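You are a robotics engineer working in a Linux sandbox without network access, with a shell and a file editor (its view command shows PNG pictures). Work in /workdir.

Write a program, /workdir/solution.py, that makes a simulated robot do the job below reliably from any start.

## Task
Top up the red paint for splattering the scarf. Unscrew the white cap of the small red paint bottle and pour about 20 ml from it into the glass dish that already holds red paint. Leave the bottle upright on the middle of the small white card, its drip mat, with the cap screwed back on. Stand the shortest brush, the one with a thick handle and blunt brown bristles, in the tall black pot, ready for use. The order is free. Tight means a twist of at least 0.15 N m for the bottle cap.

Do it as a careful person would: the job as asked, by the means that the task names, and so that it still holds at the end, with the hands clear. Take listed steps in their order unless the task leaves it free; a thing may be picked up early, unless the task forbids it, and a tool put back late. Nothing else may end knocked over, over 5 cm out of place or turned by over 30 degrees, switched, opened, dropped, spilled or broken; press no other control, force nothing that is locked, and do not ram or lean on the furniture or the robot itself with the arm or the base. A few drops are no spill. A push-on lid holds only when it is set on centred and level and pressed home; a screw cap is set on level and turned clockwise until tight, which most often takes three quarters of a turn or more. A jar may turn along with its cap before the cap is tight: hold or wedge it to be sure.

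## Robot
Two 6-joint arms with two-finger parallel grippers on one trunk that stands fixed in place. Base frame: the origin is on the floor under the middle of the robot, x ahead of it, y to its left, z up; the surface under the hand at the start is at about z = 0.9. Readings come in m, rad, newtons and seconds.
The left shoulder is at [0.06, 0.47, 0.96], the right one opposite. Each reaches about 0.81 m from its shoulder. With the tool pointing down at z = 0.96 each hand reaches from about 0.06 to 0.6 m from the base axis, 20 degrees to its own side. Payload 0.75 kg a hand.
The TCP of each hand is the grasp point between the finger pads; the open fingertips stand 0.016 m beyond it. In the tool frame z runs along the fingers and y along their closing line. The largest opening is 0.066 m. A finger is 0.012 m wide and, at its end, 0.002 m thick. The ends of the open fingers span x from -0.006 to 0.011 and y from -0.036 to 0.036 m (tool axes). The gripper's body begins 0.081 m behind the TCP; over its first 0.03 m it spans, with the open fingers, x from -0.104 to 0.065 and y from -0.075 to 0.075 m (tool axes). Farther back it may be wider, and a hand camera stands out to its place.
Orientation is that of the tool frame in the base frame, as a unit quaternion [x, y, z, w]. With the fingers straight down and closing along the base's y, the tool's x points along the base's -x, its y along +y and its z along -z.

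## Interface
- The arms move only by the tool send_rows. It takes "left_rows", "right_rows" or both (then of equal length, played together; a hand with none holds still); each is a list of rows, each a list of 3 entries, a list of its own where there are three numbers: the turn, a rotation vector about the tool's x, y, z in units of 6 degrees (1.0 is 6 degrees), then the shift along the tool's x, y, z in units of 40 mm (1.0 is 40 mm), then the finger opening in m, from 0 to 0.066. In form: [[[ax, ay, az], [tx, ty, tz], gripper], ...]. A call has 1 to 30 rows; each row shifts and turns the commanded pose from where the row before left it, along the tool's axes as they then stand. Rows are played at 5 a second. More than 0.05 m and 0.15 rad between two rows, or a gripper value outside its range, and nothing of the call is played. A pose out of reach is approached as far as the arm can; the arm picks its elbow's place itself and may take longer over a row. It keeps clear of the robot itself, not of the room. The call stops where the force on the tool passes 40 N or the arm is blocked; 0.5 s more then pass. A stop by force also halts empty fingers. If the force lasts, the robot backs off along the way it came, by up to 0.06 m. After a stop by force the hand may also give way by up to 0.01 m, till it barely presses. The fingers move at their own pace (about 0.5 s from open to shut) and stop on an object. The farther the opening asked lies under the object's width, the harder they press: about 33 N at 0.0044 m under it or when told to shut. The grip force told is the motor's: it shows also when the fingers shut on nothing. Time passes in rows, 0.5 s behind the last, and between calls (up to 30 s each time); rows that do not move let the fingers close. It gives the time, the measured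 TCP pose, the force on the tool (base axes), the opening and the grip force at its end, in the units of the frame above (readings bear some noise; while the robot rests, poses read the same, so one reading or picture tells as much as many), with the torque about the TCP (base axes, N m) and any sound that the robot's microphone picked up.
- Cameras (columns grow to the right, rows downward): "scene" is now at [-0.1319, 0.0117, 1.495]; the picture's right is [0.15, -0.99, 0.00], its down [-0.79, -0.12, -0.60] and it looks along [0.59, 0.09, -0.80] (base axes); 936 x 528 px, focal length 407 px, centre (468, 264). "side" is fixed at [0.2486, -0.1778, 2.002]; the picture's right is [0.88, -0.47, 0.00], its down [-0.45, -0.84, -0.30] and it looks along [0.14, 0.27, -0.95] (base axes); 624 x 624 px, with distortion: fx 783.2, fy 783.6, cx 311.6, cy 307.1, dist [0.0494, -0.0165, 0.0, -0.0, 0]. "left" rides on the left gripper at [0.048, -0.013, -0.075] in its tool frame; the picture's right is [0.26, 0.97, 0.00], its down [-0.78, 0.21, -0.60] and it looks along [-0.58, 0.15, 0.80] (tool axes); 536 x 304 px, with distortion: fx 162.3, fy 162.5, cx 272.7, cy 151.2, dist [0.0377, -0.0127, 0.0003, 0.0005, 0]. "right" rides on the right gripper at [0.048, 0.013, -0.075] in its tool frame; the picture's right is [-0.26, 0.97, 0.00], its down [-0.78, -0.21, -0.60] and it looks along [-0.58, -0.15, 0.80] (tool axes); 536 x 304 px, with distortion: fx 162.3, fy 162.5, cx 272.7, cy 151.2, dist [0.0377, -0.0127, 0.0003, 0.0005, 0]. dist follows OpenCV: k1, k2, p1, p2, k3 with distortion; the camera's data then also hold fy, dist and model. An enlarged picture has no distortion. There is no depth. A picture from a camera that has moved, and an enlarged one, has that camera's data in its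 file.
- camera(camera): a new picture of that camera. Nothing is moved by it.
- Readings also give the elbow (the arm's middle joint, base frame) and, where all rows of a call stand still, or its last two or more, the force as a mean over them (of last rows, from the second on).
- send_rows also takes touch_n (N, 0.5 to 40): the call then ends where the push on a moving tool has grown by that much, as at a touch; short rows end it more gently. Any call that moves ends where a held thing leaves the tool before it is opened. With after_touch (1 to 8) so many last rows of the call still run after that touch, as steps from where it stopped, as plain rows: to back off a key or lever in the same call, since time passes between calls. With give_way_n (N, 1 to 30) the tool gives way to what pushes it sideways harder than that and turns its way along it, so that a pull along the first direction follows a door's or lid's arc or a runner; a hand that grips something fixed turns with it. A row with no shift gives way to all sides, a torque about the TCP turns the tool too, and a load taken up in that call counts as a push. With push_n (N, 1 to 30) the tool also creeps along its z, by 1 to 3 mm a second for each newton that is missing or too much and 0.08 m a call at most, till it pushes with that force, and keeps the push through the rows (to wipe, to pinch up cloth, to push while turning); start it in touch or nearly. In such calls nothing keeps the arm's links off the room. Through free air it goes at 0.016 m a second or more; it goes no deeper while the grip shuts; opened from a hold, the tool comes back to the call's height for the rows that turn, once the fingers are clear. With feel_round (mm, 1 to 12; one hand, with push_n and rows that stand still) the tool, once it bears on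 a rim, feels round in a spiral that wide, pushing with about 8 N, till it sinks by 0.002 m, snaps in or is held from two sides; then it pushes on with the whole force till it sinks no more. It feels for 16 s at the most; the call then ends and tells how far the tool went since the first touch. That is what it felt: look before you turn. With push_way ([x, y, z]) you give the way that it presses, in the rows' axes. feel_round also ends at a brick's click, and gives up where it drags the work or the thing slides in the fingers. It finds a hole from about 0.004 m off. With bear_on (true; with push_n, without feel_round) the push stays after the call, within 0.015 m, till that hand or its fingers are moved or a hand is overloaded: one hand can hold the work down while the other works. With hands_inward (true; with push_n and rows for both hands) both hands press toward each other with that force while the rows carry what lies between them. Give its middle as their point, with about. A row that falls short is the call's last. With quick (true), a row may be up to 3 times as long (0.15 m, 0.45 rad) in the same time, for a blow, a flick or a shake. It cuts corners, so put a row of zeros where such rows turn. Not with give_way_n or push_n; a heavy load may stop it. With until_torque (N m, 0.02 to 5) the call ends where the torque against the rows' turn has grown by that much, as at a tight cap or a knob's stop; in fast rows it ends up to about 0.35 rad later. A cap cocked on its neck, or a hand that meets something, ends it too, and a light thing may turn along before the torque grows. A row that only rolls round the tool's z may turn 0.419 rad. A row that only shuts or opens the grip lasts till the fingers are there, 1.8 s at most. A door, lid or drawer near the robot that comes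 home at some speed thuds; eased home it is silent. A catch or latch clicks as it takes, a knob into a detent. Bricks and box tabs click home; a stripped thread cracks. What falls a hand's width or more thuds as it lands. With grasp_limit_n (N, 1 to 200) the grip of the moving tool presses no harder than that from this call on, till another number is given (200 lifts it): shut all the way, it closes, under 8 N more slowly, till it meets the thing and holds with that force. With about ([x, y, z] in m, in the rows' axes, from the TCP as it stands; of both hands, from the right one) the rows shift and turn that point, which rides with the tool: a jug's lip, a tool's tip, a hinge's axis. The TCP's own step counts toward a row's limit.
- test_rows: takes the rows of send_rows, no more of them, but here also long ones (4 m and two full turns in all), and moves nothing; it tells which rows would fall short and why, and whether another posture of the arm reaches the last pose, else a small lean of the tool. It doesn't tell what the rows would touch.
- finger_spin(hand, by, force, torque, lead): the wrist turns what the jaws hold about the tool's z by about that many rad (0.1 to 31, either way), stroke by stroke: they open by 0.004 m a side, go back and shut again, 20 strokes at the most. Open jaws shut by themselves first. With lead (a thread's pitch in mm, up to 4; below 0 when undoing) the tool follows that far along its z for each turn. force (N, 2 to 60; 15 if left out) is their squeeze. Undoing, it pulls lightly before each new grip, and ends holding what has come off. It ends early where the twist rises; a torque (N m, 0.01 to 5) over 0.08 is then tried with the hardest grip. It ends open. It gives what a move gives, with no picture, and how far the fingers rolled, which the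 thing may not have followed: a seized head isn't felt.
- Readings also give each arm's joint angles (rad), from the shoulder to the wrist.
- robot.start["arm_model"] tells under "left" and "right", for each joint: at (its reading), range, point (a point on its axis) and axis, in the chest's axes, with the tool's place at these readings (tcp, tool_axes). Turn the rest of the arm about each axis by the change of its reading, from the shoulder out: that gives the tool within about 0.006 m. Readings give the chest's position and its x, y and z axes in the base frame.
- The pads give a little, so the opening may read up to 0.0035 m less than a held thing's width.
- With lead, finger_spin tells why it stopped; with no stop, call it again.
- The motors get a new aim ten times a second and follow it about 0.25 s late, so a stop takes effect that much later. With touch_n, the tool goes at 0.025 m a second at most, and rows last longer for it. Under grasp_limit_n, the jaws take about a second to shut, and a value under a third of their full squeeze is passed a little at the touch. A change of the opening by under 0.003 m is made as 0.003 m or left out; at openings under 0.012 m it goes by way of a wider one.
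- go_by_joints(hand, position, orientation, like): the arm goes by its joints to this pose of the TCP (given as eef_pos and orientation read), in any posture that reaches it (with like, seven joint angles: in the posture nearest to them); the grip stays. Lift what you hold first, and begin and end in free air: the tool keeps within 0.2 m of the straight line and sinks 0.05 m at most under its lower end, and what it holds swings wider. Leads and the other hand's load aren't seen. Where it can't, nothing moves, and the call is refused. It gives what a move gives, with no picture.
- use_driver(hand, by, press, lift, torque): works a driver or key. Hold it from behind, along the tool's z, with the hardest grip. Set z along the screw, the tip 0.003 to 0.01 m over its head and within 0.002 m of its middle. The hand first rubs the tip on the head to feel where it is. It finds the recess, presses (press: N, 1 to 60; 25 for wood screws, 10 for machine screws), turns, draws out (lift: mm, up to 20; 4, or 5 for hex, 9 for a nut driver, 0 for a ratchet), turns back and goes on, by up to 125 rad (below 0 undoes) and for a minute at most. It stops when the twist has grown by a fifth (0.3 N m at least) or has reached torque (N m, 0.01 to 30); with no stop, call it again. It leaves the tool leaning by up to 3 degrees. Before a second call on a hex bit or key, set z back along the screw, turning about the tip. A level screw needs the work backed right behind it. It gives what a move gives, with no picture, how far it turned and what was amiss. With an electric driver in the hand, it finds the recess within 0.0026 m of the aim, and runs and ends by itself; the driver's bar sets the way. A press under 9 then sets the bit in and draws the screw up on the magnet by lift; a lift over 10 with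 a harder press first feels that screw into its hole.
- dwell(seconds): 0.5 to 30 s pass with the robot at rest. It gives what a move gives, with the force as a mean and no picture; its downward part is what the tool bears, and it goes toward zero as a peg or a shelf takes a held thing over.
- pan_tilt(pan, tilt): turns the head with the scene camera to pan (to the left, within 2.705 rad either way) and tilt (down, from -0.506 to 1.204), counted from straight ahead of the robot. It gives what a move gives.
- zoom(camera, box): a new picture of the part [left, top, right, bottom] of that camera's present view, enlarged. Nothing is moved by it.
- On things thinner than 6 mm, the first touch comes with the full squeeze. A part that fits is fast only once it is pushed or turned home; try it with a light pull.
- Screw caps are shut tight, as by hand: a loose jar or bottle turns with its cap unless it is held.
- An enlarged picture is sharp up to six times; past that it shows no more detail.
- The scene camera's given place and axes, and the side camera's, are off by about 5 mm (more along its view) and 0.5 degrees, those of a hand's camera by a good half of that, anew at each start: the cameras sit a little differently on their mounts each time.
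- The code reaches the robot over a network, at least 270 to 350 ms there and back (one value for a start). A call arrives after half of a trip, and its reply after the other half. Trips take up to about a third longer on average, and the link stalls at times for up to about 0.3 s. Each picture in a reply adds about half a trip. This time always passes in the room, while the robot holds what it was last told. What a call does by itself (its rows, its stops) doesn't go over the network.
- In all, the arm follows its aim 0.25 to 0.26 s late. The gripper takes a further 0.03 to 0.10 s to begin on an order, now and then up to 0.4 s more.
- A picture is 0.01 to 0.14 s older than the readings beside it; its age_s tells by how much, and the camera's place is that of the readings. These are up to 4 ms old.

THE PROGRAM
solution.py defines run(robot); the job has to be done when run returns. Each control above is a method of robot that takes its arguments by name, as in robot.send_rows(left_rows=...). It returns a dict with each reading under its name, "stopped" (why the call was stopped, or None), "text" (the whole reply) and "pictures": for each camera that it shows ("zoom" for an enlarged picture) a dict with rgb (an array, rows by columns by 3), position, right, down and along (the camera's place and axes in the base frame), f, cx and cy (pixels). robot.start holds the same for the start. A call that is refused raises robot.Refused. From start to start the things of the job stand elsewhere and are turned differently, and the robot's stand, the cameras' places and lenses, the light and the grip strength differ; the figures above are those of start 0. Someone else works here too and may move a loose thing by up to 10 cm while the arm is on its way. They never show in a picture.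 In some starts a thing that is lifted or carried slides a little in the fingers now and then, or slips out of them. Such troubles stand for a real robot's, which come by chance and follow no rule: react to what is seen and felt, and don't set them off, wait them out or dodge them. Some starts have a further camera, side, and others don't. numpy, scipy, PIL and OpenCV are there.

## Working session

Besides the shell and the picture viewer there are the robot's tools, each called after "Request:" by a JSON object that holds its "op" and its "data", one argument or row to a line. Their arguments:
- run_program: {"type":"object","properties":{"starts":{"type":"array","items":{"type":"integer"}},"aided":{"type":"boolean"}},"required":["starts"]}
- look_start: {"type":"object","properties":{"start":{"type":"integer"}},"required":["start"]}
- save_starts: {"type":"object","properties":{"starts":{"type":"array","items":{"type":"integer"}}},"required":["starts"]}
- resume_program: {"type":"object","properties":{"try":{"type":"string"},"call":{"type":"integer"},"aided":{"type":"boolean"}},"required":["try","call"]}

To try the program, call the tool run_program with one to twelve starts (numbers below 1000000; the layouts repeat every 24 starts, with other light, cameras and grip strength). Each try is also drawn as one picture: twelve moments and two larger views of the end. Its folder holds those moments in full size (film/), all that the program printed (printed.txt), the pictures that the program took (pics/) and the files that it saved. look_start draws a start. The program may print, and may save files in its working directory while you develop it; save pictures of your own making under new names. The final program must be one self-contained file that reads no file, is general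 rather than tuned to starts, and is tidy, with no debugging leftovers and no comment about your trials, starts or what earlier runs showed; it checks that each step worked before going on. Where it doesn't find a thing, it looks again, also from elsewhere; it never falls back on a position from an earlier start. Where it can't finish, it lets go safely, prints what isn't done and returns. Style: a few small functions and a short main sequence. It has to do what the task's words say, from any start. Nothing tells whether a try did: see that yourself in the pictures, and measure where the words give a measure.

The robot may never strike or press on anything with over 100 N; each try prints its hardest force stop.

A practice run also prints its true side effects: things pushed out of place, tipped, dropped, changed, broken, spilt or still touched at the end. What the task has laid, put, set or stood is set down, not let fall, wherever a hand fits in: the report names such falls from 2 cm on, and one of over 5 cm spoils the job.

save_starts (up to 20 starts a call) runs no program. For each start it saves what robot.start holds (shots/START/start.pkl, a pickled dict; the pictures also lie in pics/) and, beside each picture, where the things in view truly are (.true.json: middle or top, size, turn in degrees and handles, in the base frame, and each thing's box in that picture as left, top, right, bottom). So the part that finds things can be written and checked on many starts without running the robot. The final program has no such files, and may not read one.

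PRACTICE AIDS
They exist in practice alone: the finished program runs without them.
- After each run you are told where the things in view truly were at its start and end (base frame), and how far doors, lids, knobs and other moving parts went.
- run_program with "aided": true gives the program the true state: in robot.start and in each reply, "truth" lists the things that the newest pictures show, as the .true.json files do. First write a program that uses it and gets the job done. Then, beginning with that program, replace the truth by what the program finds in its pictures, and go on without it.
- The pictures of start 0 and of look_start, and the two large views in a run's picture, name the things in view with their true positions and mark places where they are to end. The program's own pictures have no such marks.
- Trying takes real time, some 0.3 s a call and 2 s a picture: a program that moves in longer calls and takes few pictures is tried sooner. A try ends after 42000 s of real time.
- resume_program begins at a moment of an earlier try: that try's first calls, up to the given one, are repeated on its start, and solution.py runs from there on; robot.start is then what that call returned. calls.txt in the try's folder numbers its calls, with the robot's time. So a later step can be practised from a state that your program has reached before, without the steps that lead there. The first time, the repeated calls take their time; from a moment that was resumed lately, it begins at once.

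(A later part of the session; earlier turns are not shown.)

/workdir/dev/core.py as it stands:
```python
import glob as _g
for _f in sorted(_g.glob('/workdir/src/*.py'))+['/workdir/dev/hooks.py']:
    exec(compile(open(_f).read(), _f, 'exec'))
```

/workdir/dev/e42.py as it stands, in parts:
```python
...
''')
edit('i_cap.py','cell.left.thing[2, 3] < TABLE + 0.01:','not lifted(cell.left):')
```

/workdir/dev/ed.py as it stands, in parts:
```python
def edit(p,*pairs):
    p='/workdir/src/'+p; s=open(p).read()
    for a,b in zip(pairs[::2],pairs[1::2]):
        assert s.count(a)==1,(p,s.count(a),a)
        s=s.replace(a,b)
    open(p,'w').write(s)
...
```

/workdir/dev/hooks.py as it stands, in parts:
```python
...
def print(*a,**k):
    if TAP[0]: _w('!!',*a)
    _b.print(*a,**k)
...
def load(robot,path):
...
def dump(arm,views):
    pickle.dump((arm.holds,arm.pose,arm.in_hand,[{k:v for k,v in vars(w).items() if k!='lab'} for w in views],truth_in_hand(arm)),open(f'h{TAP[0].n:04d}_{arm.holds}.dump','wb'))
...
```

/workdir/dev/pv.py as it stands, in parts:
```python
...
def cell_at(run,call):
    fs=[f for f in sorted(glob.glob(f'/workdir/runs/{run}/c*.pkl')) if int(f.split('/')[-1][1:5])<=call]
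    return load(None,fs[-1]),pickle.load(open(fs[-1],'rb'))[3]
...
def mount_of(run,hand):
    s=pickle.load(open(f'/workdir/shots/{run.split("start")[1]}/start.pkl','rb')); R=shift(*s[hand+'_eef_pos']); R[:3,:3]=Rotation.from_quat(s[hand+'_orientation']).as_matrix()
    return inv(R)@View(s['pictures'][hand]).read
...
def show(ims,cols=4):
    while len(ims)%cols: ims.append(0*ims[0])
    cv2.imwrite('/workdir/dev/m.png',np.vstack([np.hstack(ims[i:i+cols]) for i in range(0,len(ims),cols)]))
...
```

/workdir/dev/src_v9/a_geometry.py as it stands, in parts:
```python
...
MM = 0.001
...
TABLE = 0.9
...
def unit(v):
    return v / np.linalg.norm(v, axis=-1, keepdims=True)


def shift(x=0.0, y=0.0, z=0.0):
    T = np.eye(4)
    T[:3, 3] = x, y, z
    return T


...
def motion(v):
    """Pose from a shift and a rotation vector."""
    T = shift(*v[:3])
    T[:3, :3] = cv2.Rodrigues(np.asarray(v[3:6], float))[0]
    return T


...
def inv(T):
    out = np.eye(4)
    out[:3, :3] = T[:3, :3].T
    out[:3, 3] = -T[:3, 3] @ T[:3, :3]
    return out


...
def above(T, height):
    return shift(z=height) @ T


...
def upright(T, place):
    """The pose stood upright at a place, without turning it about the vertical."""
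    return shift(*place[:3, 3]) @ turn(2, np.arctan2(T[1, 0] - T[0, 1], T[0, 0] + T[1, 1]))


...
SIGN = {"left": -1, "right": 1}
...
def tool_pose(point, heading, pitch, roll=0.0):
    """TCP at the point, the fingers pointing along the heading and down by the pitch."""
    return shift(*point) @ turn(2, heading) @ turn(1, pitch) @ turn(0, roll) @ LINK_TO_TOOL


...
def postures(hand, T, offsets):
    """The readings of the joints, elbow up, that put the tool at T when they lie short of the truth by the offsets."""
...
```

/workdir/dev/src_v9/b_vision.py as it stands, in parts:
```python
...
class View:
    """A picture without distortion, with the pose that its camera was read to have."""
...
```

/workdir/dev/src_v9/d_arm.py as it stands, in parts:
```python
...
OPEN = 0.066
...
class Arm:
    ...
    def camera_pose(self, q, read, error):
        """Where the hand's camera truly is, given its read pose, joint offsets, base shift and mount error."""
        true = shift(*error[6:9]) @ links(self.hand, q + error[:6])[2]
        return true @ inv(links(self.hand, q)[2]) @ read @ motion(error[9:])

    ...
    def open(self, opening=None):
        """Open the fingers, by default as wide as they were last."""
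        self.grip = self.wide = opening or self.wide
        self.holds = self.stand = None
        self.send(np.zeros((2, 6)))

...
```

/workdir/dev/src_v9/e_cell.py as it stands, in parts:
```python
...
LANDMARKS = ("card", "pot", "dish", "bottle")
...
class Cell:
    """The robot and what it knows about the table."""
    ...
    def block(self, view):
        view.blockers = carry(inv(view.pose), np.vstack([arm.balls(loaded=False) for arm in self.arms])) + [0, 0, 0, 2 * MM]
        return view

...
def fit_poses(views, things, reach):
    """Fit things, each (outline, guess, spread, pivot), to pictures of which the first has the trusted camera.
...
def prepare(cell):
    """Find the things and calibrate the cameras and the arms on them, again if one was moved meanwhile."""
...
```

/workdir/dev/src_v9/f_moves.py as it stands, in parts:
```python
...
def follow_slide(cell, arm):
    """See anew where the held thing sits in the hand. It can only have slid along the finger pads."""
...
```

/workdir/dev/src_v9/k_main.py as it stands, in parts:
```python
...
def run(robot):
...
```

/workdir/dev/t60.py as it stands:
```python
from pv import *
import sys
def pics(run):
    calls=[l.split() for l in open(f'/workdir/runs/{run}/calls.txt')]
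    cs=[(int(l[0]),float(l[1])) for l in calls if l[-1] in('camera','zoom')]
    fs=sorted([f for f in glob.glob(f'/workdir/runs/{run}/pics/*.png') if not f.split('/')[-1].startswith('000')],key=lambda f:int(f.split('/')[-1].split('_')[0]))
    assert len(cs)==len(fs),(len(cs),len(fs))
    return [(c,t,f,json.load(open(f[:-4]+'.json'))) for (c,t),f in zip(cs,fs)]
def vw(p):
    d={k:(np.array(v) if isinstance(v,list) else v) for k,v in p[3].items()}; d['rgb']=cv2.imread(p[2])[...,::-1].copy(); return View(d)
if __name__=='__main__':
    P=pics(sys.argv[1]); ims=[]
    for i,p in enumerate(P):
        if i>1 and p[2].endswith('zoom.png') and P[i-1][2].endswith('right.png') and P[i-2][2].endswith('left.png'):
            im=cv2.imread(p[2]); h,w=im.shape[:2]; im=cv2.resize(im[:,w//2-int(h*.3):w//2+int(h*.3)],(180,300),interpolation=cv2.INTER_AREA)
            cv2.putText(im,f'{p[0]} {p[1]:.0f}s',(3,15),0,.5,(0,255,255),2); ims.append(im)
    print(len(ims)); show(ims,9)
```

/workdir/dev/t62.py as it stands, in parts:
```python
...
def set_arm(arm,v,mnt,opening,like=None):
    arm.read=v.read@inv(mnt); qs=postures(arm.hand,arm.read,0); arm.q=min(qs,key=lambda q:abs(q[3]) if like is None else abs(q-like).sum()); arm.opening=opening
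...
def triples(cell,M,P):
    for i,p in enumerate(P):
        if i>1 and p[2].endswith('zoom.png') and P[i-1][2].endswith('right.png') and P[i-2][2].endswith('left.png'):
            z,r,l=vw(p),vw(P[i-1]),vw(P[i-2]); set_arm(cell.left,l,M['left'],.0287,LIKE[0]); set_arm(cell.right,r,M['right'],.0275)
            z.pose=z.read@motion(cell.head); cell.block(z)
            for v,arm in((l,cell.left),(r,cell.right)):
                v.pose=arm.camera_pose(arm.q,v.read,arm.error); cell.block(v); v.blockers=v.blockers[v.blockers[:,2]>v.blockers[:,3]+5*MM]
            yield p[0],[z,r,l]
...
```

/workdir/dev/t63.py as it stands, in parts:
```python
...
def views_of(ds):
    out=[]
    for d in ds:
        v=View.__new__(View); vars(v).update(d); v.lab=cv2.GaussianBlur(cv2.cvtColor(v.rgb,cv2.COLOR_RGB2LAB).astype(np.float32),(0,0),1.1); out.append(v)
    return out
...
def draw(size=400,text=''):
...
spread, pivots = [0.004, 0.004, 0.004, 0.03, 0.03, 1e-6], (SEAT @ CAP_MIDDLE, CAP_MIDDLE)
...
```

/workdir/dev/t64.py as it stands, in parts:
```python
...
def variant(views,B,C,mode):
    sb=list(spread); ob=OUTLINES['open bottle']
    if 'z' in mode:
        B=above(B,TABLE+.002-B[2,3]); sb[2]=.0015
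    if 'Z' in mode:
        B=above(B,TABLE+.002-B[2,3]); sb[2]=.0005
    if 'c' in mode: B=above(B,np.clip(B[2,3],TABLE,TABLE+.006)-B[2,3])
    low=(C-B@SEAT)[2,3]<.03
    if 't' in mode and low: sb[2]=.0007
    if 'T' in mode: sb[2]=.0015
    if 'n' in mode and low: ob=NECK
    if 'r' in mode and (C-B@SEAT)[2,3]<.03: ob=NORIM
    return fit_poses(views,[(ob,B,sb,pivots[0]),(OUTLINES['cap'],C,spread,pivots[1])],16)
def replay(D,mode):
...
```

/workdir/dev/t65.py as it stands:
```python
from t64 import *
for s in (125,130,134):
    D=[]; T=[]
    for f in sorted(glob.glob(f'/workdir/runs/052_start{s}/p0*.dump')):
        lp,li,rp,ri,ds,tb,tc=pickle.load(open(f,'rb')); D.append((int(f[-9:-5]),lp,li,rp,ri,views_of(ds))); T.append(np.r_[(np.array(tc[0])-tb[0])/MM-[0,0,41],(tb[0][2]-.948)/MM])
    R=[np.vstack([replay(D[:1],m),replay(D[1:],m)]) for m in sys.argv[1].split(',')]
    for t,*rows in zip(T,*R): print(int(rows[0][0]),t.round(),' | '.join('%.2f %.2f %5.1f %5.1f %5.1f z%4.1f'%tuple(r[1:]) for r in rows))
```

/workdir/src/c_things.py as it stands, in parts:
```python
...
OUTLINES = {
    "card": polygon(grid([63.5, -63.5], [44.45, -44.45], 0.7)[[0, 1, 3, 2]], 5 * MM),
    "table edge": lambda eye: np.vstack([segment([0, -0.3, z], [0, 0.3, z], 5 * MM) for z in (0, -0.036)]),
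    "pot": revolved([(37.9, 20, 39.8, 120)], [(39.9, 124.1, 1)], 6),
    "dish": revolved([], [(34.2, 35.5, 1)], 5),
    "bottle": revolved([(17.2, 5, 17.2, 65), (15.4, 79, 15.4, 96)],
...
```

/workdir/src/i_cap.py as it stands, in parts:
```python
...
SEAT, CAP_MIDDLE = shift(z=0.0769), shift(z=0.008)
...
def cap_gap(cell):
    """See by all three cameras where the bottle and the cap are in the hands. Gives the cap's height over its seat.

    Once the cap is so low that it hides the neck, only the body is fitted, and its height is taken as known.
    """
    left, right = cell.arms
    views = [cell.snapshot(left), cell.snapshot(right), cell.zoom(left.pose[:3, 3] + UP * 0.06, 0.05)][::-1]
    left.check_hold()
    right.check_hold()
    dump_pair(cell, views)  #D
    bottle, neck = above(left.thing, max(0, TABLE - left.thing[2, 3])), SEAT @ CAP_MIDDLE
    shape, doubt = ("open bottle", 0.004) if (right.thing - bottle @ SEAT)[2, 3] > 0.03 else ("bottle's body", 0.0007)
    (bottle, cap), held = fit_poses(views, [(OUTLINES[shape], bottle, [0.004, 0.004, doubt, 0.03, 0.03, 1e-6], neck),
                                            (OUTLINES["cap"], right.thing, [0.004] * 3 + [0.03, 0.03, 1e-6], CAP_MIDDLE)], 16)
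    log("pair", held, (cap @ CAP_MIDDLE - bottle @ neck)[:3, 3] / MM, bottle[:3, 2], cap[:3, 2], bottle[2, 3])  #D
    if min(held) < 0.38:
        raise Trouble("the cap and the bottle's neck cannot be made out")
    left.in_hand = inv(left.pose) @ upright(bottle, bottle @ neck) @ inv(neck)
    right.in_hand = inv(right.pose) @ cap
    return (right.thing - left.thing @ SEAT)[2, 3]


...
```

View /workdir/dev/m.png

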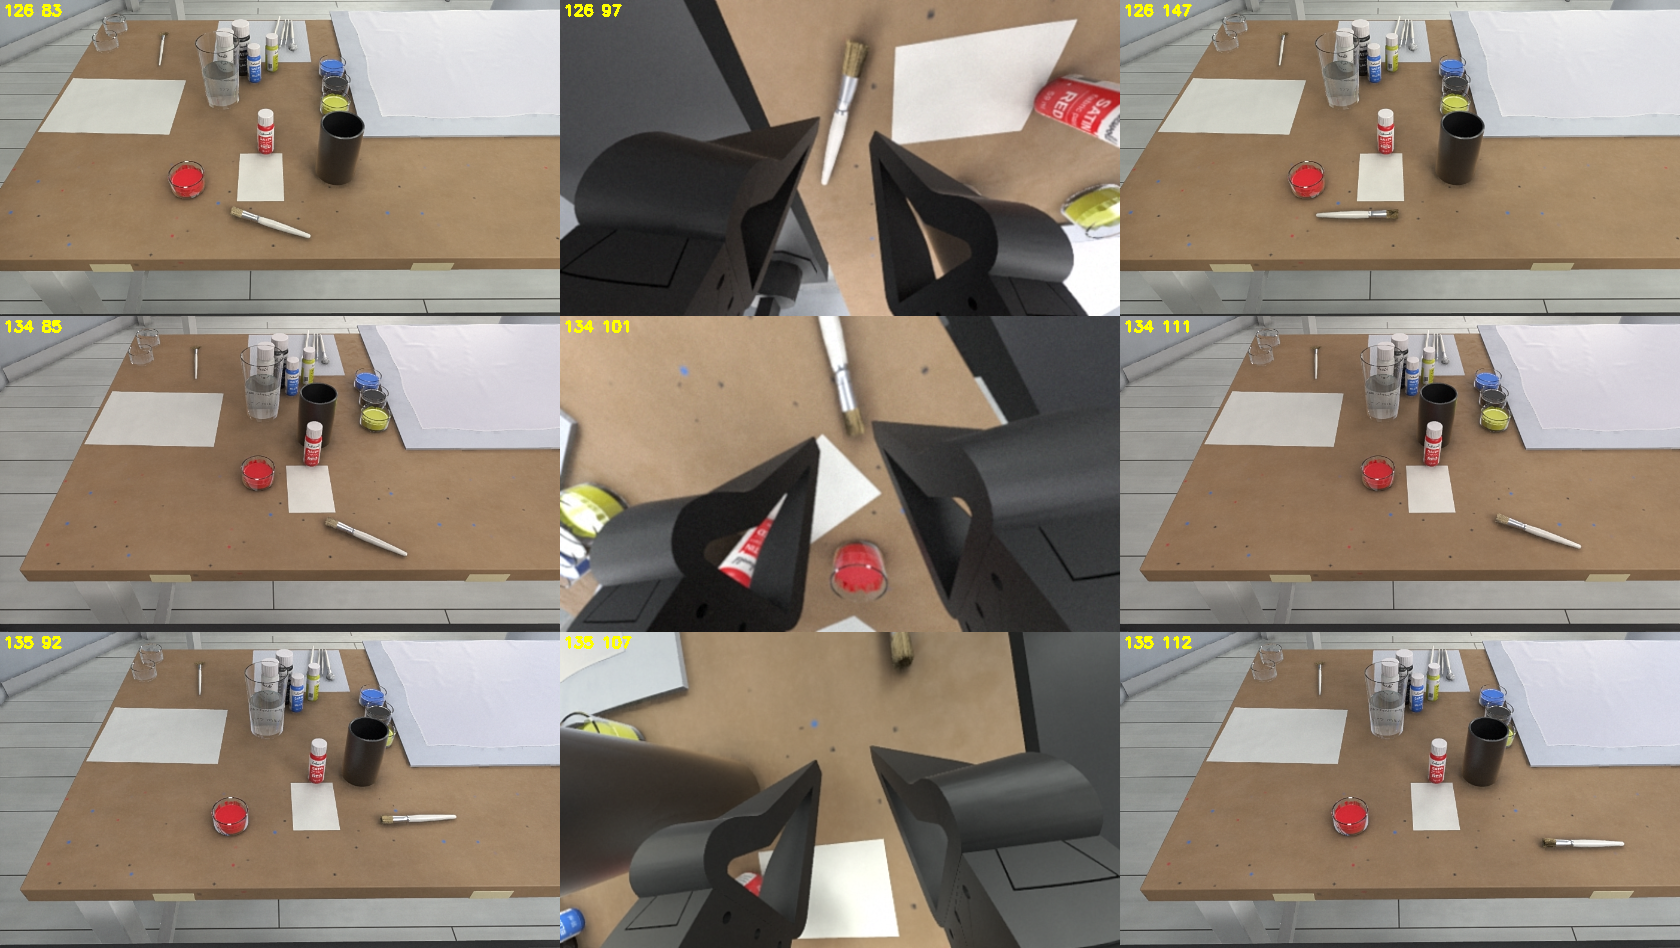

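```bash
cd /workdir/dev; cat > t67.py <<'E'
from t62 import *
import builtins
def online(run,ref=None):
    start=pickle.load(open(f'/workdir/shots/{run.split("start")[1]}/start.pkl','rb')); P=pics(run); it=iter(P)
    def take(kind):
        p=next(it); assert p[2].endswith(kind+'.png'),(p,kind)
        d={k:(np.array(v) if isinstance(v,list) else v) for k,v in p[3].items()}; d['rgb']=cv2.imread(p[2])[...,::-1].copy(); return {'pictures':{kind:d}}
    class R:
        def pan_tilt(s,**k): pass
        def camera(s,camera): return take(camera)
        def zoom(s,**k): return take('zoom')
    r=R(); r.start=start; cell=Cell(r); M={h:mount_of(run,h) for h in('left','right')}
    def park(*arms):
        for arm in arms or cell.arms: arm.q=min(arm.postures(tool_pose([0.25, -0.5 * SIGN[arm.hand], 1.16], 0, np.pi / 2)), key=lambda q: abs(q[3]))
    cell.park=park; cell.travel=lambda *a:None
    def snapshot(arm):
        v=View(take(arm.hand)['pictures'][arm.hand]); set_arm(arm,v,M[arm.hand],OPEN); v.pose=v.read; cell.block(v); v.blockers=v.blockers[v.blockers[:,2]>v.blockers[:,3]+5*MM]; return v
    cell.snapshot=snapshot
    G=fit_poses.__globals__; G['lookouts']=lambda c,a,n:[0]*6; keep=G['log']; G['log']=lambda *a:a[0]=='calibrated' and keep(*a)
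    prepare(cell); G['log']=keep
    return cell,M,P
if __name__=='__main__':
  for s in sys.argv[1:]:
    cell,M,P=online(f'051_start{s}'); ref,_=cell_at(f'052_start{s}',100)
    for c in (cell,ref): print((c.head*1000).round(1),[(c.places[n][:2,3]*1000).round(1) for n in LANDMARKS]); print((c.left.error*1000).round(1)); print((c.right.error*1000).round(1))
E
python t67.py 134 125 130
```

```text
[0] calibrated 0.8504 [0.03692 0.08484 0.3808 0.1521]
[-1.8  1.3 12.9  4.9 -8.8 -0. ] [array([431.6, -86.7]), array([ 585.8, -108.9]), array([454.7,  16.9]), array([508.6, -96.4])]
[ -0.3   3.7  -1.3 -18.6 -26.9 -57.4  -2.6  -0.7  -0.1   0.4  -0.6   1.3  -2.7   1.4   1.5]
[-14.6   0.1  -3.7  51.4 -44.2  54.7  -1.9  -0.   -2.7  -0.4   4.5   6.    1.8  -1.4  -0.4]
[-2.  -0.1 11.2  2.7 -8.3  0.3] [array([430.6, -87.1]), array([ 585.1, -109.4]), array([454.2,  16.6]), array([507.9, -96.9])]
[  0.5   4.2  -0.6 -18.6 -27.3 -57.2  -3.1  -0.8   0.6   0.8  -0.8   1.3  -3.7   0.8   0.9]
[-14.1  -3.9   3.3  50.2 -47.2  58.6  -1.9   0.   -1.5  -0.6   2.6   5.7  -3.5  -0.4   0.5]
[0] calibrated 0.851 [0.1233 0.06923 0.353 0.1083]
[ 3.9  3.3  5.5  3.3 -5.  -4.6] [array([425.3, -90.4]), array([ 606.6, -130.8]), array([454.7, 105. ]), array([ 502.4, -100.3])]
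[-13.6   6.  -11.3  39.4  54.2 -21.3   6.5   0.9   1.5  -1.5   0.3   0.9   1.2  -0.6   0.2]
[ 11.1   2.8  -1.9 -40.5 -19.8  14.1  -5.6   0.5   0.2   0.5  -1.1  -1.6   1.8   5.    3.7]
[ 2.5  3.9  4.4  3.2 -3.5 -3.5] [array([424.1, -90.2]), array([ 605.5, -131. ]), array([453.9, 104.9]), array([ 501.2, -100.2])]
[-11.5   6.4 -12.2  39.2  54.4 -21.    6.4   1.9   1.2  -1.2   0.6   0.9   1.5  -1.   -0.4]
[ 14.4   2.3  -1.5 -38.9 -18.4  18.3  -4.3  -1.   -0.7   1.1  -0.3  -2.5   2.7   3.9   2.8]
[0] calibrated 0.8826 [0.0929 0.1944 0.1496 0.08136]
[ 1.2  2.2  4.7  3.7 -2.4 -0.2] [array([420.8, -90.9]), array([ 622.2, -148.1]), array([410.3,  37.8]), array([ 498.1, -101.2])]
[-7.3  2.1 -1.8 27.1 31.6 -2.7  2.6 -0.4 -0.4 -2.2 -4.3 -0.3  2.6  0.8  1.3]
[  5.1   1.9   0.9 -24.9   6.4 -16.2  -2.3   0.8  -1.2   0.5  -3.5   1.2   1.6  -1.1  -1.1]
[ 1.1  2.3  4.7  4.  -2.1 -0.2] [array([420.9, -90.9]), array([ 622.5, -148.1]), array([410.5,  37.6]), array([ 498.2, -101.2])]
[-8.1  1.6 -1.4 28.  31.5 -2.9  2.6 -0.5 -0.1 -2.2 -4.3 -0.1  3.4  0.9  1.3]
[  5.1   3.7   1.1 -24.9   6.  -16.6  -2.3   0.9  -0.2   0.3  -3.4   1.3   2.2  -0.6  -0.6]
```

```bash
cd /workdir/dev; cat > t68.py <<'E'
from t67 import *
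import t63,t64,t62
s=sys.argv[1]; run,ref=f'051_start{s}',f'052_start{s}'
cell,M,P=online(run); c2,_=cell_at(ref,400); left,right=cell.arms; left.in_hand=c2.left.taken; right.in_hand=c2.right.in_hand; t62.LIKE[0]=cell_at(ref,300)[0].left.q
ims=[]
for call,views in triples(cell,M,P):
    best=None
    for dz,dx in ((0,0),(.008,0),(-.008,0),(0,.006),(0,-.006)):
        poses,held=t64.variant(views,left.thing,shift(dx,0,dz)@right.thing,'rct')
        if best is None or sum(held)>sum(best[1])+.03: best=poses,held,t63.draw(330,str(call))
    poses,held,im=best; ims+=im
    pv=t63.pivots; left.in_hand=inv(left.pose)@upright(poses[0],poses[0]@pv[0])@inv(pv[0]); right.in_hand=inv(right.pose)@poses[1]
    print(call,np.round(held,2),(poses[1]@pv[1]-poses[0]@pv[0])[:3,3]/MM,'z',round(poses[0][2,3],4),'L',left.in_hand[:3,3]/MM,'R',right.in_hand[:3,3]/MM,right.in_hand[:3,2],'hands',(right.pose-left.pose)[:3,3]/MM)
show(ims[:18],6)
E
python t68.py 134
```

```text
[0] calibrated 0.8504 [0.03692 0.08484 0.3808 0.1521]
311 [0.71 0.84] [ 1.08 -0.24 36.81] z 0.9012 L [39.41  0.86  1.19] R [ 0.66  1.65 16.43] [-0.01 -0.   -1.  ] hands [-0.58  1.03 90.71]
428 [0.75 0.89] [-4.89 -4.28 33.83] z 0.9043 L [39.98  1.27  1.31] R [ 0.8   1.63 15.75] [-0.01  0.   -1.  ] hands [-5.99 -2.53 86.5 ]
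437 [0.76 0.85] [-4.81  1.51 22.56] z 0.9045 L [40.31  1.31  1.43] R [ 0.67  1.66 15.9 ] [-0.01  0.   -1.  ] hands [-5.69  3.29 75.06]
460 [0.77 0.9 ] [-7.75 -1.86 18.14] z 0.9002 L [40.44  0.67  2.65] R [ 1.19  1.55 16.39] [-0.01  0.   -1.  ] hands [-8.1  -0.81 70.98]
466 [0.79 0.88] [-5.98 -2.45 17.67] z 0.8998 L [40.04  0.09  1.4 ] R [ 0.45  1.79 15.8 ] [-0.02 -0.02 -1.  ] hands [-6.87 -1.29 70.38]
537 [0.75 0.85] [ 0.66 -2.7  42.93] z 0.9069 L [39.62  2.22  0.35] R [ 1.44  1.54 13.97] [-0.02 -0.01 -1.  ] hands [-1.96 -0.49 94.15]
545 [0.79 0.88] [-1.22 -0.93 36.25] z 0.9056 L [40.9   1.67  1.06] R [ 1.56  1.91 13.82] [-0.03 -0.01 -1.  ] hands [-3.29  0.94 86.07]
556 [0.79 0.87] [-0.49 -0.19 24.48] z 0.9056 L [41.03  1.5   1.08] R [ 1.75  1.76 13.74] [-0.03 -0.   -1.  ] hands [-2.65  1.27 74.09]
573 [0.76 0.88] [-0.96  0.72  9.82] z 0.9056 L [41.16  1.49  0.96] R [ 1.69  1.86 13.74] [-0.03 -0.01 -1.  ] hands [-3.15  2.16 59.35]
583 [0.72 0.87] [0.15 0.41 2.49] z 0.9039 L [41.19 -0.35  1.91] R [ 1.79  2.08 14.2 ] [-0.01 -0.01 -1.  ] hands [-1.62  0.75 52.41]
591 [0.81 0.82] [0.7  0.72 0.39] z 0.9028 L [41.26 -0.7   1.19] R [ 0.01  1.48 13.99] [-0.   -0.01 -1.  ] hands [-0.78 -0.21 50.  ]
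```

View /workdir/dev/m.png

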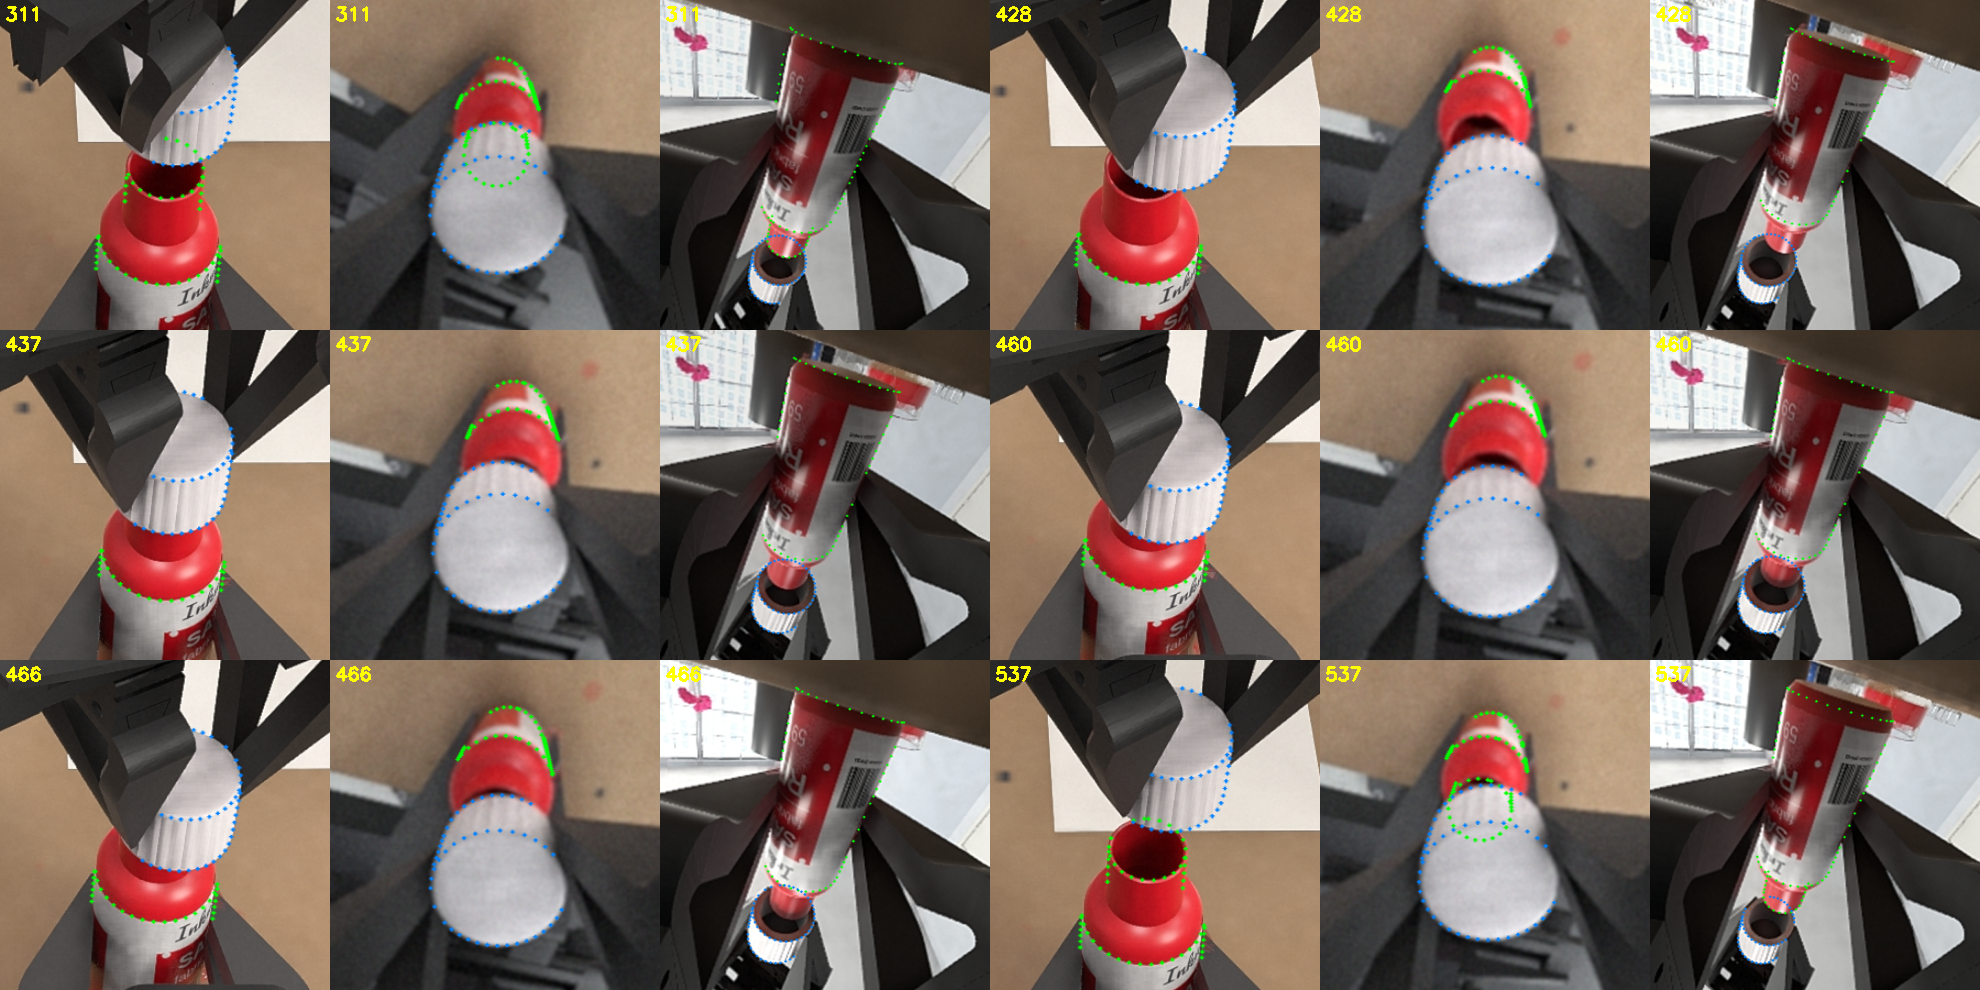

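```bash
cd /workdir/dev; cat > t69.py <<'E'
from t67 import *
import t63,t64,t62
s=sys.argv[1]; run,ref=f'051_start{s}',f'052_start{s}'
cell,M,P=online(run); c2,_=cell_at(ref,400); left,right=cell.arms; left.in_hand=c2.left.taken; right.in_hand=c2.right.in_hand; t62.LIKE[0]=cell_at(ref,300)[0].left.q
pv=t63.pivots; T=triples(cell,M,P)
call,views=next(T); poses,held=t64.variant(views,left.thing,right.thing,'rct'); right.in_hand=inv(right.pose)@poses[1]; print(call,held,right.in_hand[:3,3]/MM)
call,views=next(T); RP,LP=right.pose,left.pose; B,C=left.thing,right.thing; rq=right.q
i=next(i for i,p in enumerate(P) if p[0]==call); print([(p[0],p[2].split('_')[-1]) for p in P[i-7:i+1]])
r,z=vw(P[i-4]),vw(P[i-3]); set_arm(right,r,M['right'],.0275); z.pose=z.read@motion(cell.head); cell.block(z); r.pose=right.camera_pose(right.q,r.read,right.error); cell.block(r); r.blockers=r.blockers[r.blockers[:,2]>r.blockers[:,3]+5*MM]
cell.snapshot=lambda a:r; cell.zoom=lambda *a:z; right.check_hold=lambda:0; right.holds='cap'; G=fit_poses.__globals__; G['dump']=lambda *a:0; G['truth_in_hand']=lambda a:0
follow_slide(cell,right); print('after follow_slide',right.in_hand[:3,3]/MM,right.in_hand[:3,2]); show(t63.draw(500),2)
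for name,dB,dC in [('0',(0,0,0),(0,0,0))]+[('C',(0,0,0),d) for d in((0,0,8),(5,0,8),(0,0,-8),(-5,0,-8),(5,4,8),(5,0,0),(-5,0,0),(0,6,0))]+[('B',d,(0,0,0)) for d in((0,0,-8),(-5,-4,-8),(0,0,8),(6,0,0),(-6,0,0),(0,6,0))]:
    out=[]
    for m in('-','rct'):
        poses,held=t64.variant(views,shift(*np.array(dB)*MM)@B,shift(*np.array(dC)*MM)@C,m); out+=[np.round(held,2),(poses[1]@pv[1]-poses[0]@pv[0])[:3,3]/MM]
    print(dB,dC,*out)
E
python t69.py 134
```

```text
[0] calibrated 0.8504 [0.03692 0.08484 0.3808 0.1521]
311 [0.7115384615384616, 0.837037037037037] [ 0.66  1.65 16.43]
[(381, 'zoom.png'), (385, 'left.png'), (400, 'zoom.png'), (410, 'right.png'), (411, 'zoom.png'), (425, 'left.png'), (427, 'right.png'), (428, 'zoom.png')]
[0] held cap [-0.1 -1.4  0.4  1.4 -0.9 -0.1] 0.9231 0
after follow_slide [ 0.52  0.2  16.88] [-0.01 -0.   -1.  ]
(0, 0, 0) (0, 0, 0) [0.69 0.87] [-4.74 -4.54 33.51] [0.69 0.87] [-4.74 -4.54 33.51]
(0, 0, 0) (0, 0, 8) [0.68 0.87] [-4.75 -4.48 33.56] [0.68 0.87] [-4.75 -4.48 33.56]
(0, 0, 0) (5, 0, 8) [0.75 0.62] [ 1.69 -4.34 46.21] [0.75 0.62] [ 1.69 -4.34 46.21]
(0, 0, 0) (0, 0, -8) [0.69 0.88] [-4.66 -4.56 33.39] [0.75 0.88] [-4.85 -4.34 33.85]
(0, 0, 0) (-5, 0, -8) [0.76 0.46] [-10.22  -4.04  19.36] [0.77 0.48] [-10.93  -3.81  20.52]
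(0, 0, 0) (5, 4, 8) [0.73 0.65] [ 3.16 -3.51 45.1 ] [0.73 0.65] [ 3.16 -3.51 45.1 ]
(0, 0, 0) (5, 0, 0) [0.72 0.86] [-4.73 -4.55 33.37] [0.72 0.86] [-4.73 -4.55 33.37]
(0, 0, 0) (-5, 0, 0) [0.69 0.86] [-4.72 -4.52 33.44] [0.69 0.86] [-4.72 -4.52 33.44]
(0, 0, 0) (0, 6, 0) [0.69 0.88] [-4.71 -4.52 33.43] [0.69 0.88] [-4.71 -4.52 33.43]
(0, 0, -8) (0, 0, 0) [0.72 0.84] [-5.15 -4.57 34.62] [0.69 0.88] [-4.75 -4.53 33.5 ]
(-5, -4, -8) (0, 0, 0) [0.38 0.76] [ 2.47 -1.3  45.95] [0.66 0.71] [-0.05 -4.69 40.66]
(0, 0, 8) (0, 0, 0) [0.76 0.85] [-4.49 -4.42 32.9 ] [0.72 0.85] [-4.56 -4.57 33.07]
(6, 0, 0) (0, 0, 0) [0.73 0.85] [-4.54 -4.62 33.02] [0.73 0.85] [-4.54 -4.62 33.02]
(-6, 0, 0) (0, 0, 0) [0.73 0.84] [-4.46 -4.62 32.97] [0.73 0.84] [-4.46 -4.62 32.97]
(0, 6, 0) (0, 0, 0) [0.69 0.87] [-4.56 -4.72 33.03] [0.69 0.87] [-4.56 -4.72 33.03]
```

View /workdir/dev/m.png

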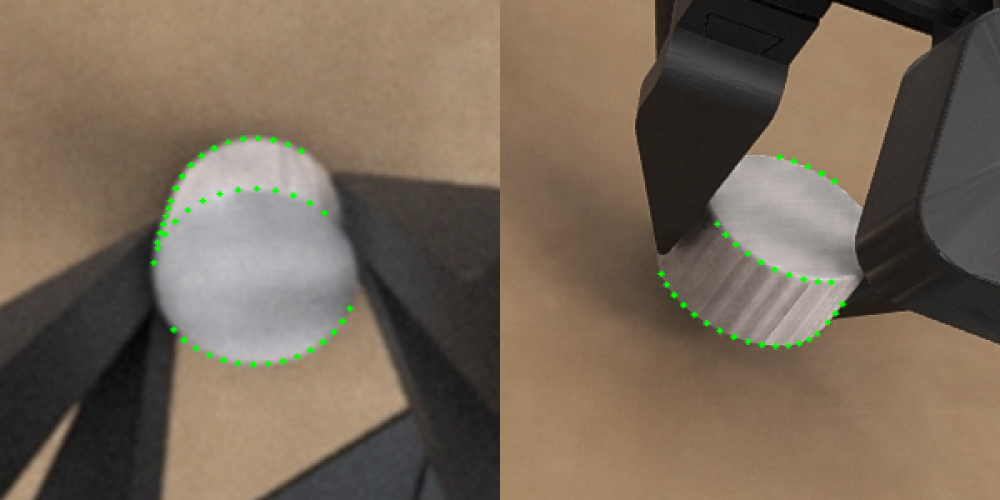

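```bash
cd /workdir/dev; cat > t70.py <<'E'
from t64 import *
rng=np.random.default_rng(0); rows=[]
def fit(views,B,C,reach):
    B=above(B,max(0,TABLE-B[2,3])); low=(C-B@SEAT)[2,3]<=.03
    sb=list(spread); sb[2]=.0007 if low else .004
    poses,held=fit_poses(views,[(OUTLINES["bottle's body" if low else 'open bottle'],B,sb,pivots[0]),(OUTLINES['cap'],C,spread,pivots[1])],reach)
    return held,(poses[1]@pivots[1]-poses[0]@pivots[0])[:3,3]/MM
for s in sys.argv[1:]:
    for f in sorted(glob.glob(f'/workdir/runs/052_start{s}/p0*.dump')):
        lp,li,rp,ri,ds,tb,tc=pickle.load(open(f,'rb')); views=views_of(ds); t=(np.array(tc[0])-tb[0])/MM-[0,0,41]
        for k in range(7):
            d=unit(rng.normal(size=3))*(0 if k==0 else rng.uniform(.006,.012)); w=k%2 and t[2]>30
            B,C=shift(*d*w)@lp@li,shift(*d*(1-w))@rp@ri
            r=[]
            for reach in(16,32,56):
                h,e=fit(views,B,C,reach); r+=[*h,np.linalg.norm(e-t)]
            rows.append([k,t[2],*r])
pickle.dump(np.array(rows),open(f'r70_{sys.argv[1]}.pkl','wb'))
E
(python t70.py 125 134 & python t70.py 130; wait); python - <<'E'
import pickle,numpy as np
R=np.vstack([pickle.load(open(f'/workdir/dev/r70_{s}.pkl','rb')) for s in(125,130)]); F=R[:,2:].reshape(-1,3,3); S=F[...,:2].sum(2); E=F[...,2]; n=np.arange(len(R))
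for name,m in(('exact',R[:,0]==0),('off, high',(R[:,0]>0)&(R[:,1]>30)),('off, low',(R[:,0]>0)&(R[:,1]<=30))):
    print(name,m.sum(),'bad by reach',(E[m]>3).sum(0),'best of 16,32',(E[n,S[:,:2].argmax(1)][m]>3).sum(),'best of 16,56',(E[n,2*S[:,::2].argmax(1)][m]>3).sum(),'best of all',(E[n,S.argmax(1)][m]>3).sum(), 'mean err',E[m].mean(0).round(2))
print('support good',np.percentile(S[E<3],[1,5,25,50]).round(2),'bad',np.percentile(S[E>3],[25,50,75,95]).round(2))
E
```

```text
exact 21 bad by reach [1 1 1] best of 16,32 1 best of 16,56 1 best of all 1 mean err [1.3  1.3  1.31]
off, high 54 bad by reach [32  8  8] best of 16,32 8 best of 16,56 8 best of all 7 mean err [5.77 2.15 1.98]
off, low 72 bad by reach [44 19 18] best of 16,32 20 best of 16,56 19 best of all 18 mean err [5.59 2.99 2.73]
support good [1.43 1.51 1.57 1.62] bad [1.25 1.33 1.44 1.59]
```

```bash
cd /workdir/dev; python - <<'E'
from ed import *
edit('i_cap.py','CAP_MIDDLE)], 16)','CAP_MIDDLE)], 48)')
s=open('t64.py').read().replace("pivots[1])],16)","pivots[1])],48 if 'w' in mode else 16)"); open('t64.py','w').write(s)
E
python t65.py rct,rctw > o1.txt & python t64.py rct,rctw 051_start125 051_start130 > o2.txt; wait; cat o1.txt o2.txt
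```

```text
271 [ 1.  1. 33.  0.] 0.69 0.86   0.4   0.4  31.8 z 2.1 | 0.69 0.86   0.4   0.4  31.8 z 2.1
381 [ 2.  1. 41.  1.] 0.71 0.84   2.8   0.7  39.7 z 3.1 | 0.71 0.84   2.8   0.7  39.7 z 3.1
393 [-1.  1. 36.  1.] 0.69 0.88  -0.6   0.7  35.3 z 2.9 | 0.69 0.88  -0.6   0.7  35.3 z 2.9
406 [ 0.  0. 24.  2.] 0.79 0.88   0.3  -0.2  24.0 z 3.0 | 0.70 0.89   0.0  -0.4  24.4 z 2.9
421 [ 1.  0. 11.  1.] 0.78 0.86   1.0  -0.4  10.6 z 2.3 | 0.71 0.85   0.6  -0.3  11.2 z 2.1
433 [1. 0. 2. 0.] 0.75 0.86   0.2   0.2   1.8 z 1.0 | 0.78 0.88  -0.0   0.1   2.0 z 0.8
441 [ 1.  0.  0. -1.] 0.79 0.85   0.1   0.1  -0.2 z 0.3 | 0.78 0.84   0.2   0.2  -0.2 z 0.1
263 [-1.  1. 38. -1.] 0.76 0.84  -0.3   0.9  37.3 z-0.0 | 0.76 0.84  -0.3   0.9  37.3 z-0.0
387 [-1. -3. 39.  2.] 0.71 0.90  -0.6  -2.7  38.9 z 2.7 | 0.71 0.90  -0.6  -2.7  38.9 z 2.7
395 [ 0. -1. 35.  3.] 0.76 0.88   0.1  -0.8  35.0 z 3.2 | 0.76 0.88   0.1  -0.8  35.0 z 3.2
411 [-1.  0. 22.  4.] 0.80 0.88  -1.1   0.1  23.4 z 3.7 | 0.79 0.84  -1.1   0.1  23.5 z 3.7
421 [1. 0. 9. 4.] 0.74 0.88   0.3   0.2  10.2 z 3.5 | 0.80 0.86   0.4   0.4  10.3 z 3.2
435 [1. 0. 2. 3.] 0.82 0.82  -0.5   0.1   3.4 z 1.8 | 0.82 0.82  -0.5   0.0   3.4 z 1.6
443 [ 1.  0. -1.  3.] 0.78 0.82   0.1   0.3   0.9 z 1.3 | 0.89 0.82  -0.3   0.5   1.1 z 0.9
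266 [ 0. -2. 36.  0.] 0.71 0.83   0.1  -1.3  34.7 z 1.1 | 0.71 0.83   0.1  -1.3  34.7 z 1.1
378 [ 0. -2. 43.  4.] 0.71 0.88   0.0  -2.5  43.0 z 4.2 | 0.71 0.88   0.0  -2.5  43.0 z 4.2
386 [-1.  0. 35.  4.] 0.72 0.87  -1.3  -0.2  35.1 z 4.3 | 0.72 0.87  -1.3  -0.2  35.1 z 4.3
398 [ 1.  0. 23.  5.] 0.85 0.87   0.2   0.5  24.4 z 4.4 | 0.85 0.87   0.2   0.5  24.4 z 4.4
411 [0. 0. 9. 5.] 0.84 0.89  -0.3   0.3  10.2 z 4.4 | 0.84 0.89  -0.3   0.3  10.2 z 4.4
421 [0. 0. 2. 4.] 0.84 0.86  -0.2   0.6   2.9 z 2.8 | 0.84 0.86  -0.2   0.6   2.9 z 2.8
429 [0. 0. 0. 4.] 0.82 0.86  -0.1   0.8   0.2 z 3.0 | 0.71 0.85  -0.5   0.3   0.5 z 3.1
268 0.69 0.86  -0.9  -0.0  35.9 z 1.3 | 0.69 0.86  -0.9  -0.0  35.9 z 1.3
382 0.71 0.87   2.8  -2.5  42.1 z 3.8 | 0.71 0.87   2.8  -2.5  42.1 z 3.8
391 0.69 0.87   0.7   1.5  32.8 z 3.7 | 0.67 0.86   1.0   1.5  32.4 z 4.0
402 0.81 0.87   0.1  -0.8  20.6 z 3.6 | 0.74 0.83  -0.1  -1.0  20.8 z 3.7
418 0.78 0.82   2.3  -3.7  17.5 z 0.9 | 0.72 0.85   2.1  -3.7  17.8 z 1.0
424 0.80 0.87   4.0  -2.5  17.3 z 0.3 | 0.79 0.88   4.1  -2.5  17.3 z 0.4
442 0.78 0.78   2.6  -1.2  29.0 z 2.6 | 0.78 0.80   2.6  -1.2  29.0 z 2.7
451 0.78 0.84   4.9  -0.5  27.5 z 2.6 | 0.74 0.82   4.9  -0.2  27.4 z 2.7
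467 0.80 0.82   5.8  -1.6  17.6 z 1.2 | 0.76 0.79   5.8  -1.9  17.5 z 1.3
486 0.77 0.80   7.2  -1.9  17.8 z 0.6 | 0.77 0.81   7.3  -1.8  17.8 z 0.6
492 0.72 0.78  10.3   2.9  16.5 z 0.1 | 0.73 0.77  10.5   2.3  16.3 z 0.1
565 0.66 0.79   6.7  -1.8  35.8 z 5.8 | 0.68 0.79   6.7  -1.8  35.9 z 5.8
573 0.68 0.86   3.3  -0.5  30.9 z 5.7 | 0.66 0.86   3.2  -0.5  31.0 z 5.9
585 0.75 0.86   3.3  -0.4  18.9 z 5.4 | 0.72 0.86   3.4  -0.3  19.3 z 5.2
602 0.80 0.89   3.6  -0.7  17.1 z 1.3 | 0.82 0.88   3.6  -0.8  17.1 z 1.1
608 0.76 0.63   5.6   2.4  17.3 z 0.1 | 0.71 0.53   7.3   3.5  15.4 z 0.4
682 0.68 0.82   5.9  -2.0  35.5 z 5.7 | 0.70 0.82   5.8  -1.9  35.8 z 5.6
693 0.82 0.81   4.0  -0.1  29.3 z 4.9 | 0.77 0.85   4.3   0.0  29.2 z 5.0
705 0.80 0.82   3.0  -0.7  18.7 z 4.3 | 0.75 0.84   3.1  -0.6  18.4 z 4.3
723 0.82 0.85   5.8  -2.7  17.7 z 1.3 | 0.80 0.85   5.7  -2.7  17.9 z 1.3
729 0.78 0.79  10.5  -2.0  17.4 z 0.1 | 0.78 0.79  10.4  -2.0  17.5 z 0.1
799 0.70 0.83   8.1  -0.9  34.7 z 3.5 | 0.71 0.86   8.0  -0.8  34.7 z 3.4
808 0.78 0.83   6.5  -0.7  23.5 z 3.3 | 0.75 0.86   6.7  -0.4  23.1 z 3.6
815 0.79 0.80   4.9  -2.4  20.0 z 0.9 | 0.81 0.78   5.1  -2.4  19.6 z 1.2
834 0.77 0.82   5.5  -0.8  17.3 z 0.3 | 0.77 0.83   5.5  -0.7  17.3 z 0.3
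840 0.71 0.50  13.4   5.9  12.1 z 0.6 | 0.72 0.53  12.8   5.8  12.7 z 0.6
914 0.63 0.83   6.2  -0.1  33.7 z 4.0 | 0.71 0.84   7.2  -0.1  32.2 z 5.5
922 0.77 0.89   3.5  -0.3  29.8 z 4.1 | 0.75 0.87   3.2  -0.2  30.1 z 4.8
936 0.75 0.86   3.7  -1.3  17.8 z 3.8 | 0.73 0.89   4.0  -1.5  17.2 z 4.7
952 0.83 0.90   3.8  -1.3  17.4 z 0.2 | 0.81 0.91   3.8  -1.3  17.3 z 0.7
958 0.72 0.56   3.9   0.5   8.3 z 0.3 | 0.73 0.57   3.5   1.0   8.8 z 0.6
1034 0.74 0.84   2.9  -1.8  43.4 z 0.9 | 0.76 0.85   3.0  -1.9  43.2 z 1.1
1044 0.75 0.87   0.8  -0.0  33.3 z 0.6 | 0.77 0.86   0.8   0.0  33.3 z 0.6
1056 0.75 0.88  -0.6  -1.3  22.3 z 0.8 | 0.77 0.88  -0.6  -1.3  22.3 z 0.7
1068 0.78 0.88  -0.5  -1.0   9.3 z 0.7 | 0.81 0.88  -0.5  -0.9   9.3 z 0.7
1087 0.79 0.81   0.2  -0.2   2.0 z 0.9 | 0.76 0.80   0.2  -0.2   2.1 z 0.9
1095 0.82 0.84   0.2  -0.1  -0.6 z 0.4 | 0.81 0.83   0.2  -0.0  -0.6 z 0.4
252 0.72 0.83   0.5  -1.4  33.5 z 3.1 | 0.72 0.83   0.5  -1.4  33.5 z 3.1
376 0.75 0.84  -0.3  -2.2  43.8 z 2.6 | 0.75 0.84  -0.3  -2.2  43.8 z 2.6
383 0.75 0.83   0.5   0.2  38.1 z 2.8 | 0.77 0.86   0.7   0.2  37.8 z 2.9
398 0.83 0.88  -0.7  -0.5  25.6 z 2.5 | 0.79 0.85  -0.9  -0.5  25.9 z 2.4
417 0.88 0.87   0.9  -0.8  18.6 z 0.9 | 0.83 0.91   1.3  -0.8  18.0 z 1.1
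423 0.85 0.59   3.4   1.3   5.4 z 0.4 | 0.88 0.59   3.4   0.7   5.0 z 0.5
484 0.72 0.83  -1.1  -0.1  36.1 z 0.1 | 0.71 0.82  -1.0  -0.2  36.1 z 0.2
492 0.75 0.84  -0.7   0.3  36.2 z 0.4 | 0.75 0.84  -0.7   0.3  36.2 z 0.3
506 0.86 0.89  -0.5  -0.1  22.7 z 0.2 | 0.84 0.90  -0.5  -0.1  22.6 z 0.2
517 0.84 0.90  -0.9  -0.5  10.5 z-0.1 | 0.82 0.90  -0.8  -0.5  10.5 z-0.2
538 0.85 0.83   0.3   0.1   2.1 z 0.5 | 0.80 0.86   0.3   0.1   2.0 z 0.5
546 0.84 0.88   1.1   0.4  -0.4 z 0.1 | 0.87 0.88   1.1   0.4  -0.5 z 0.1
```

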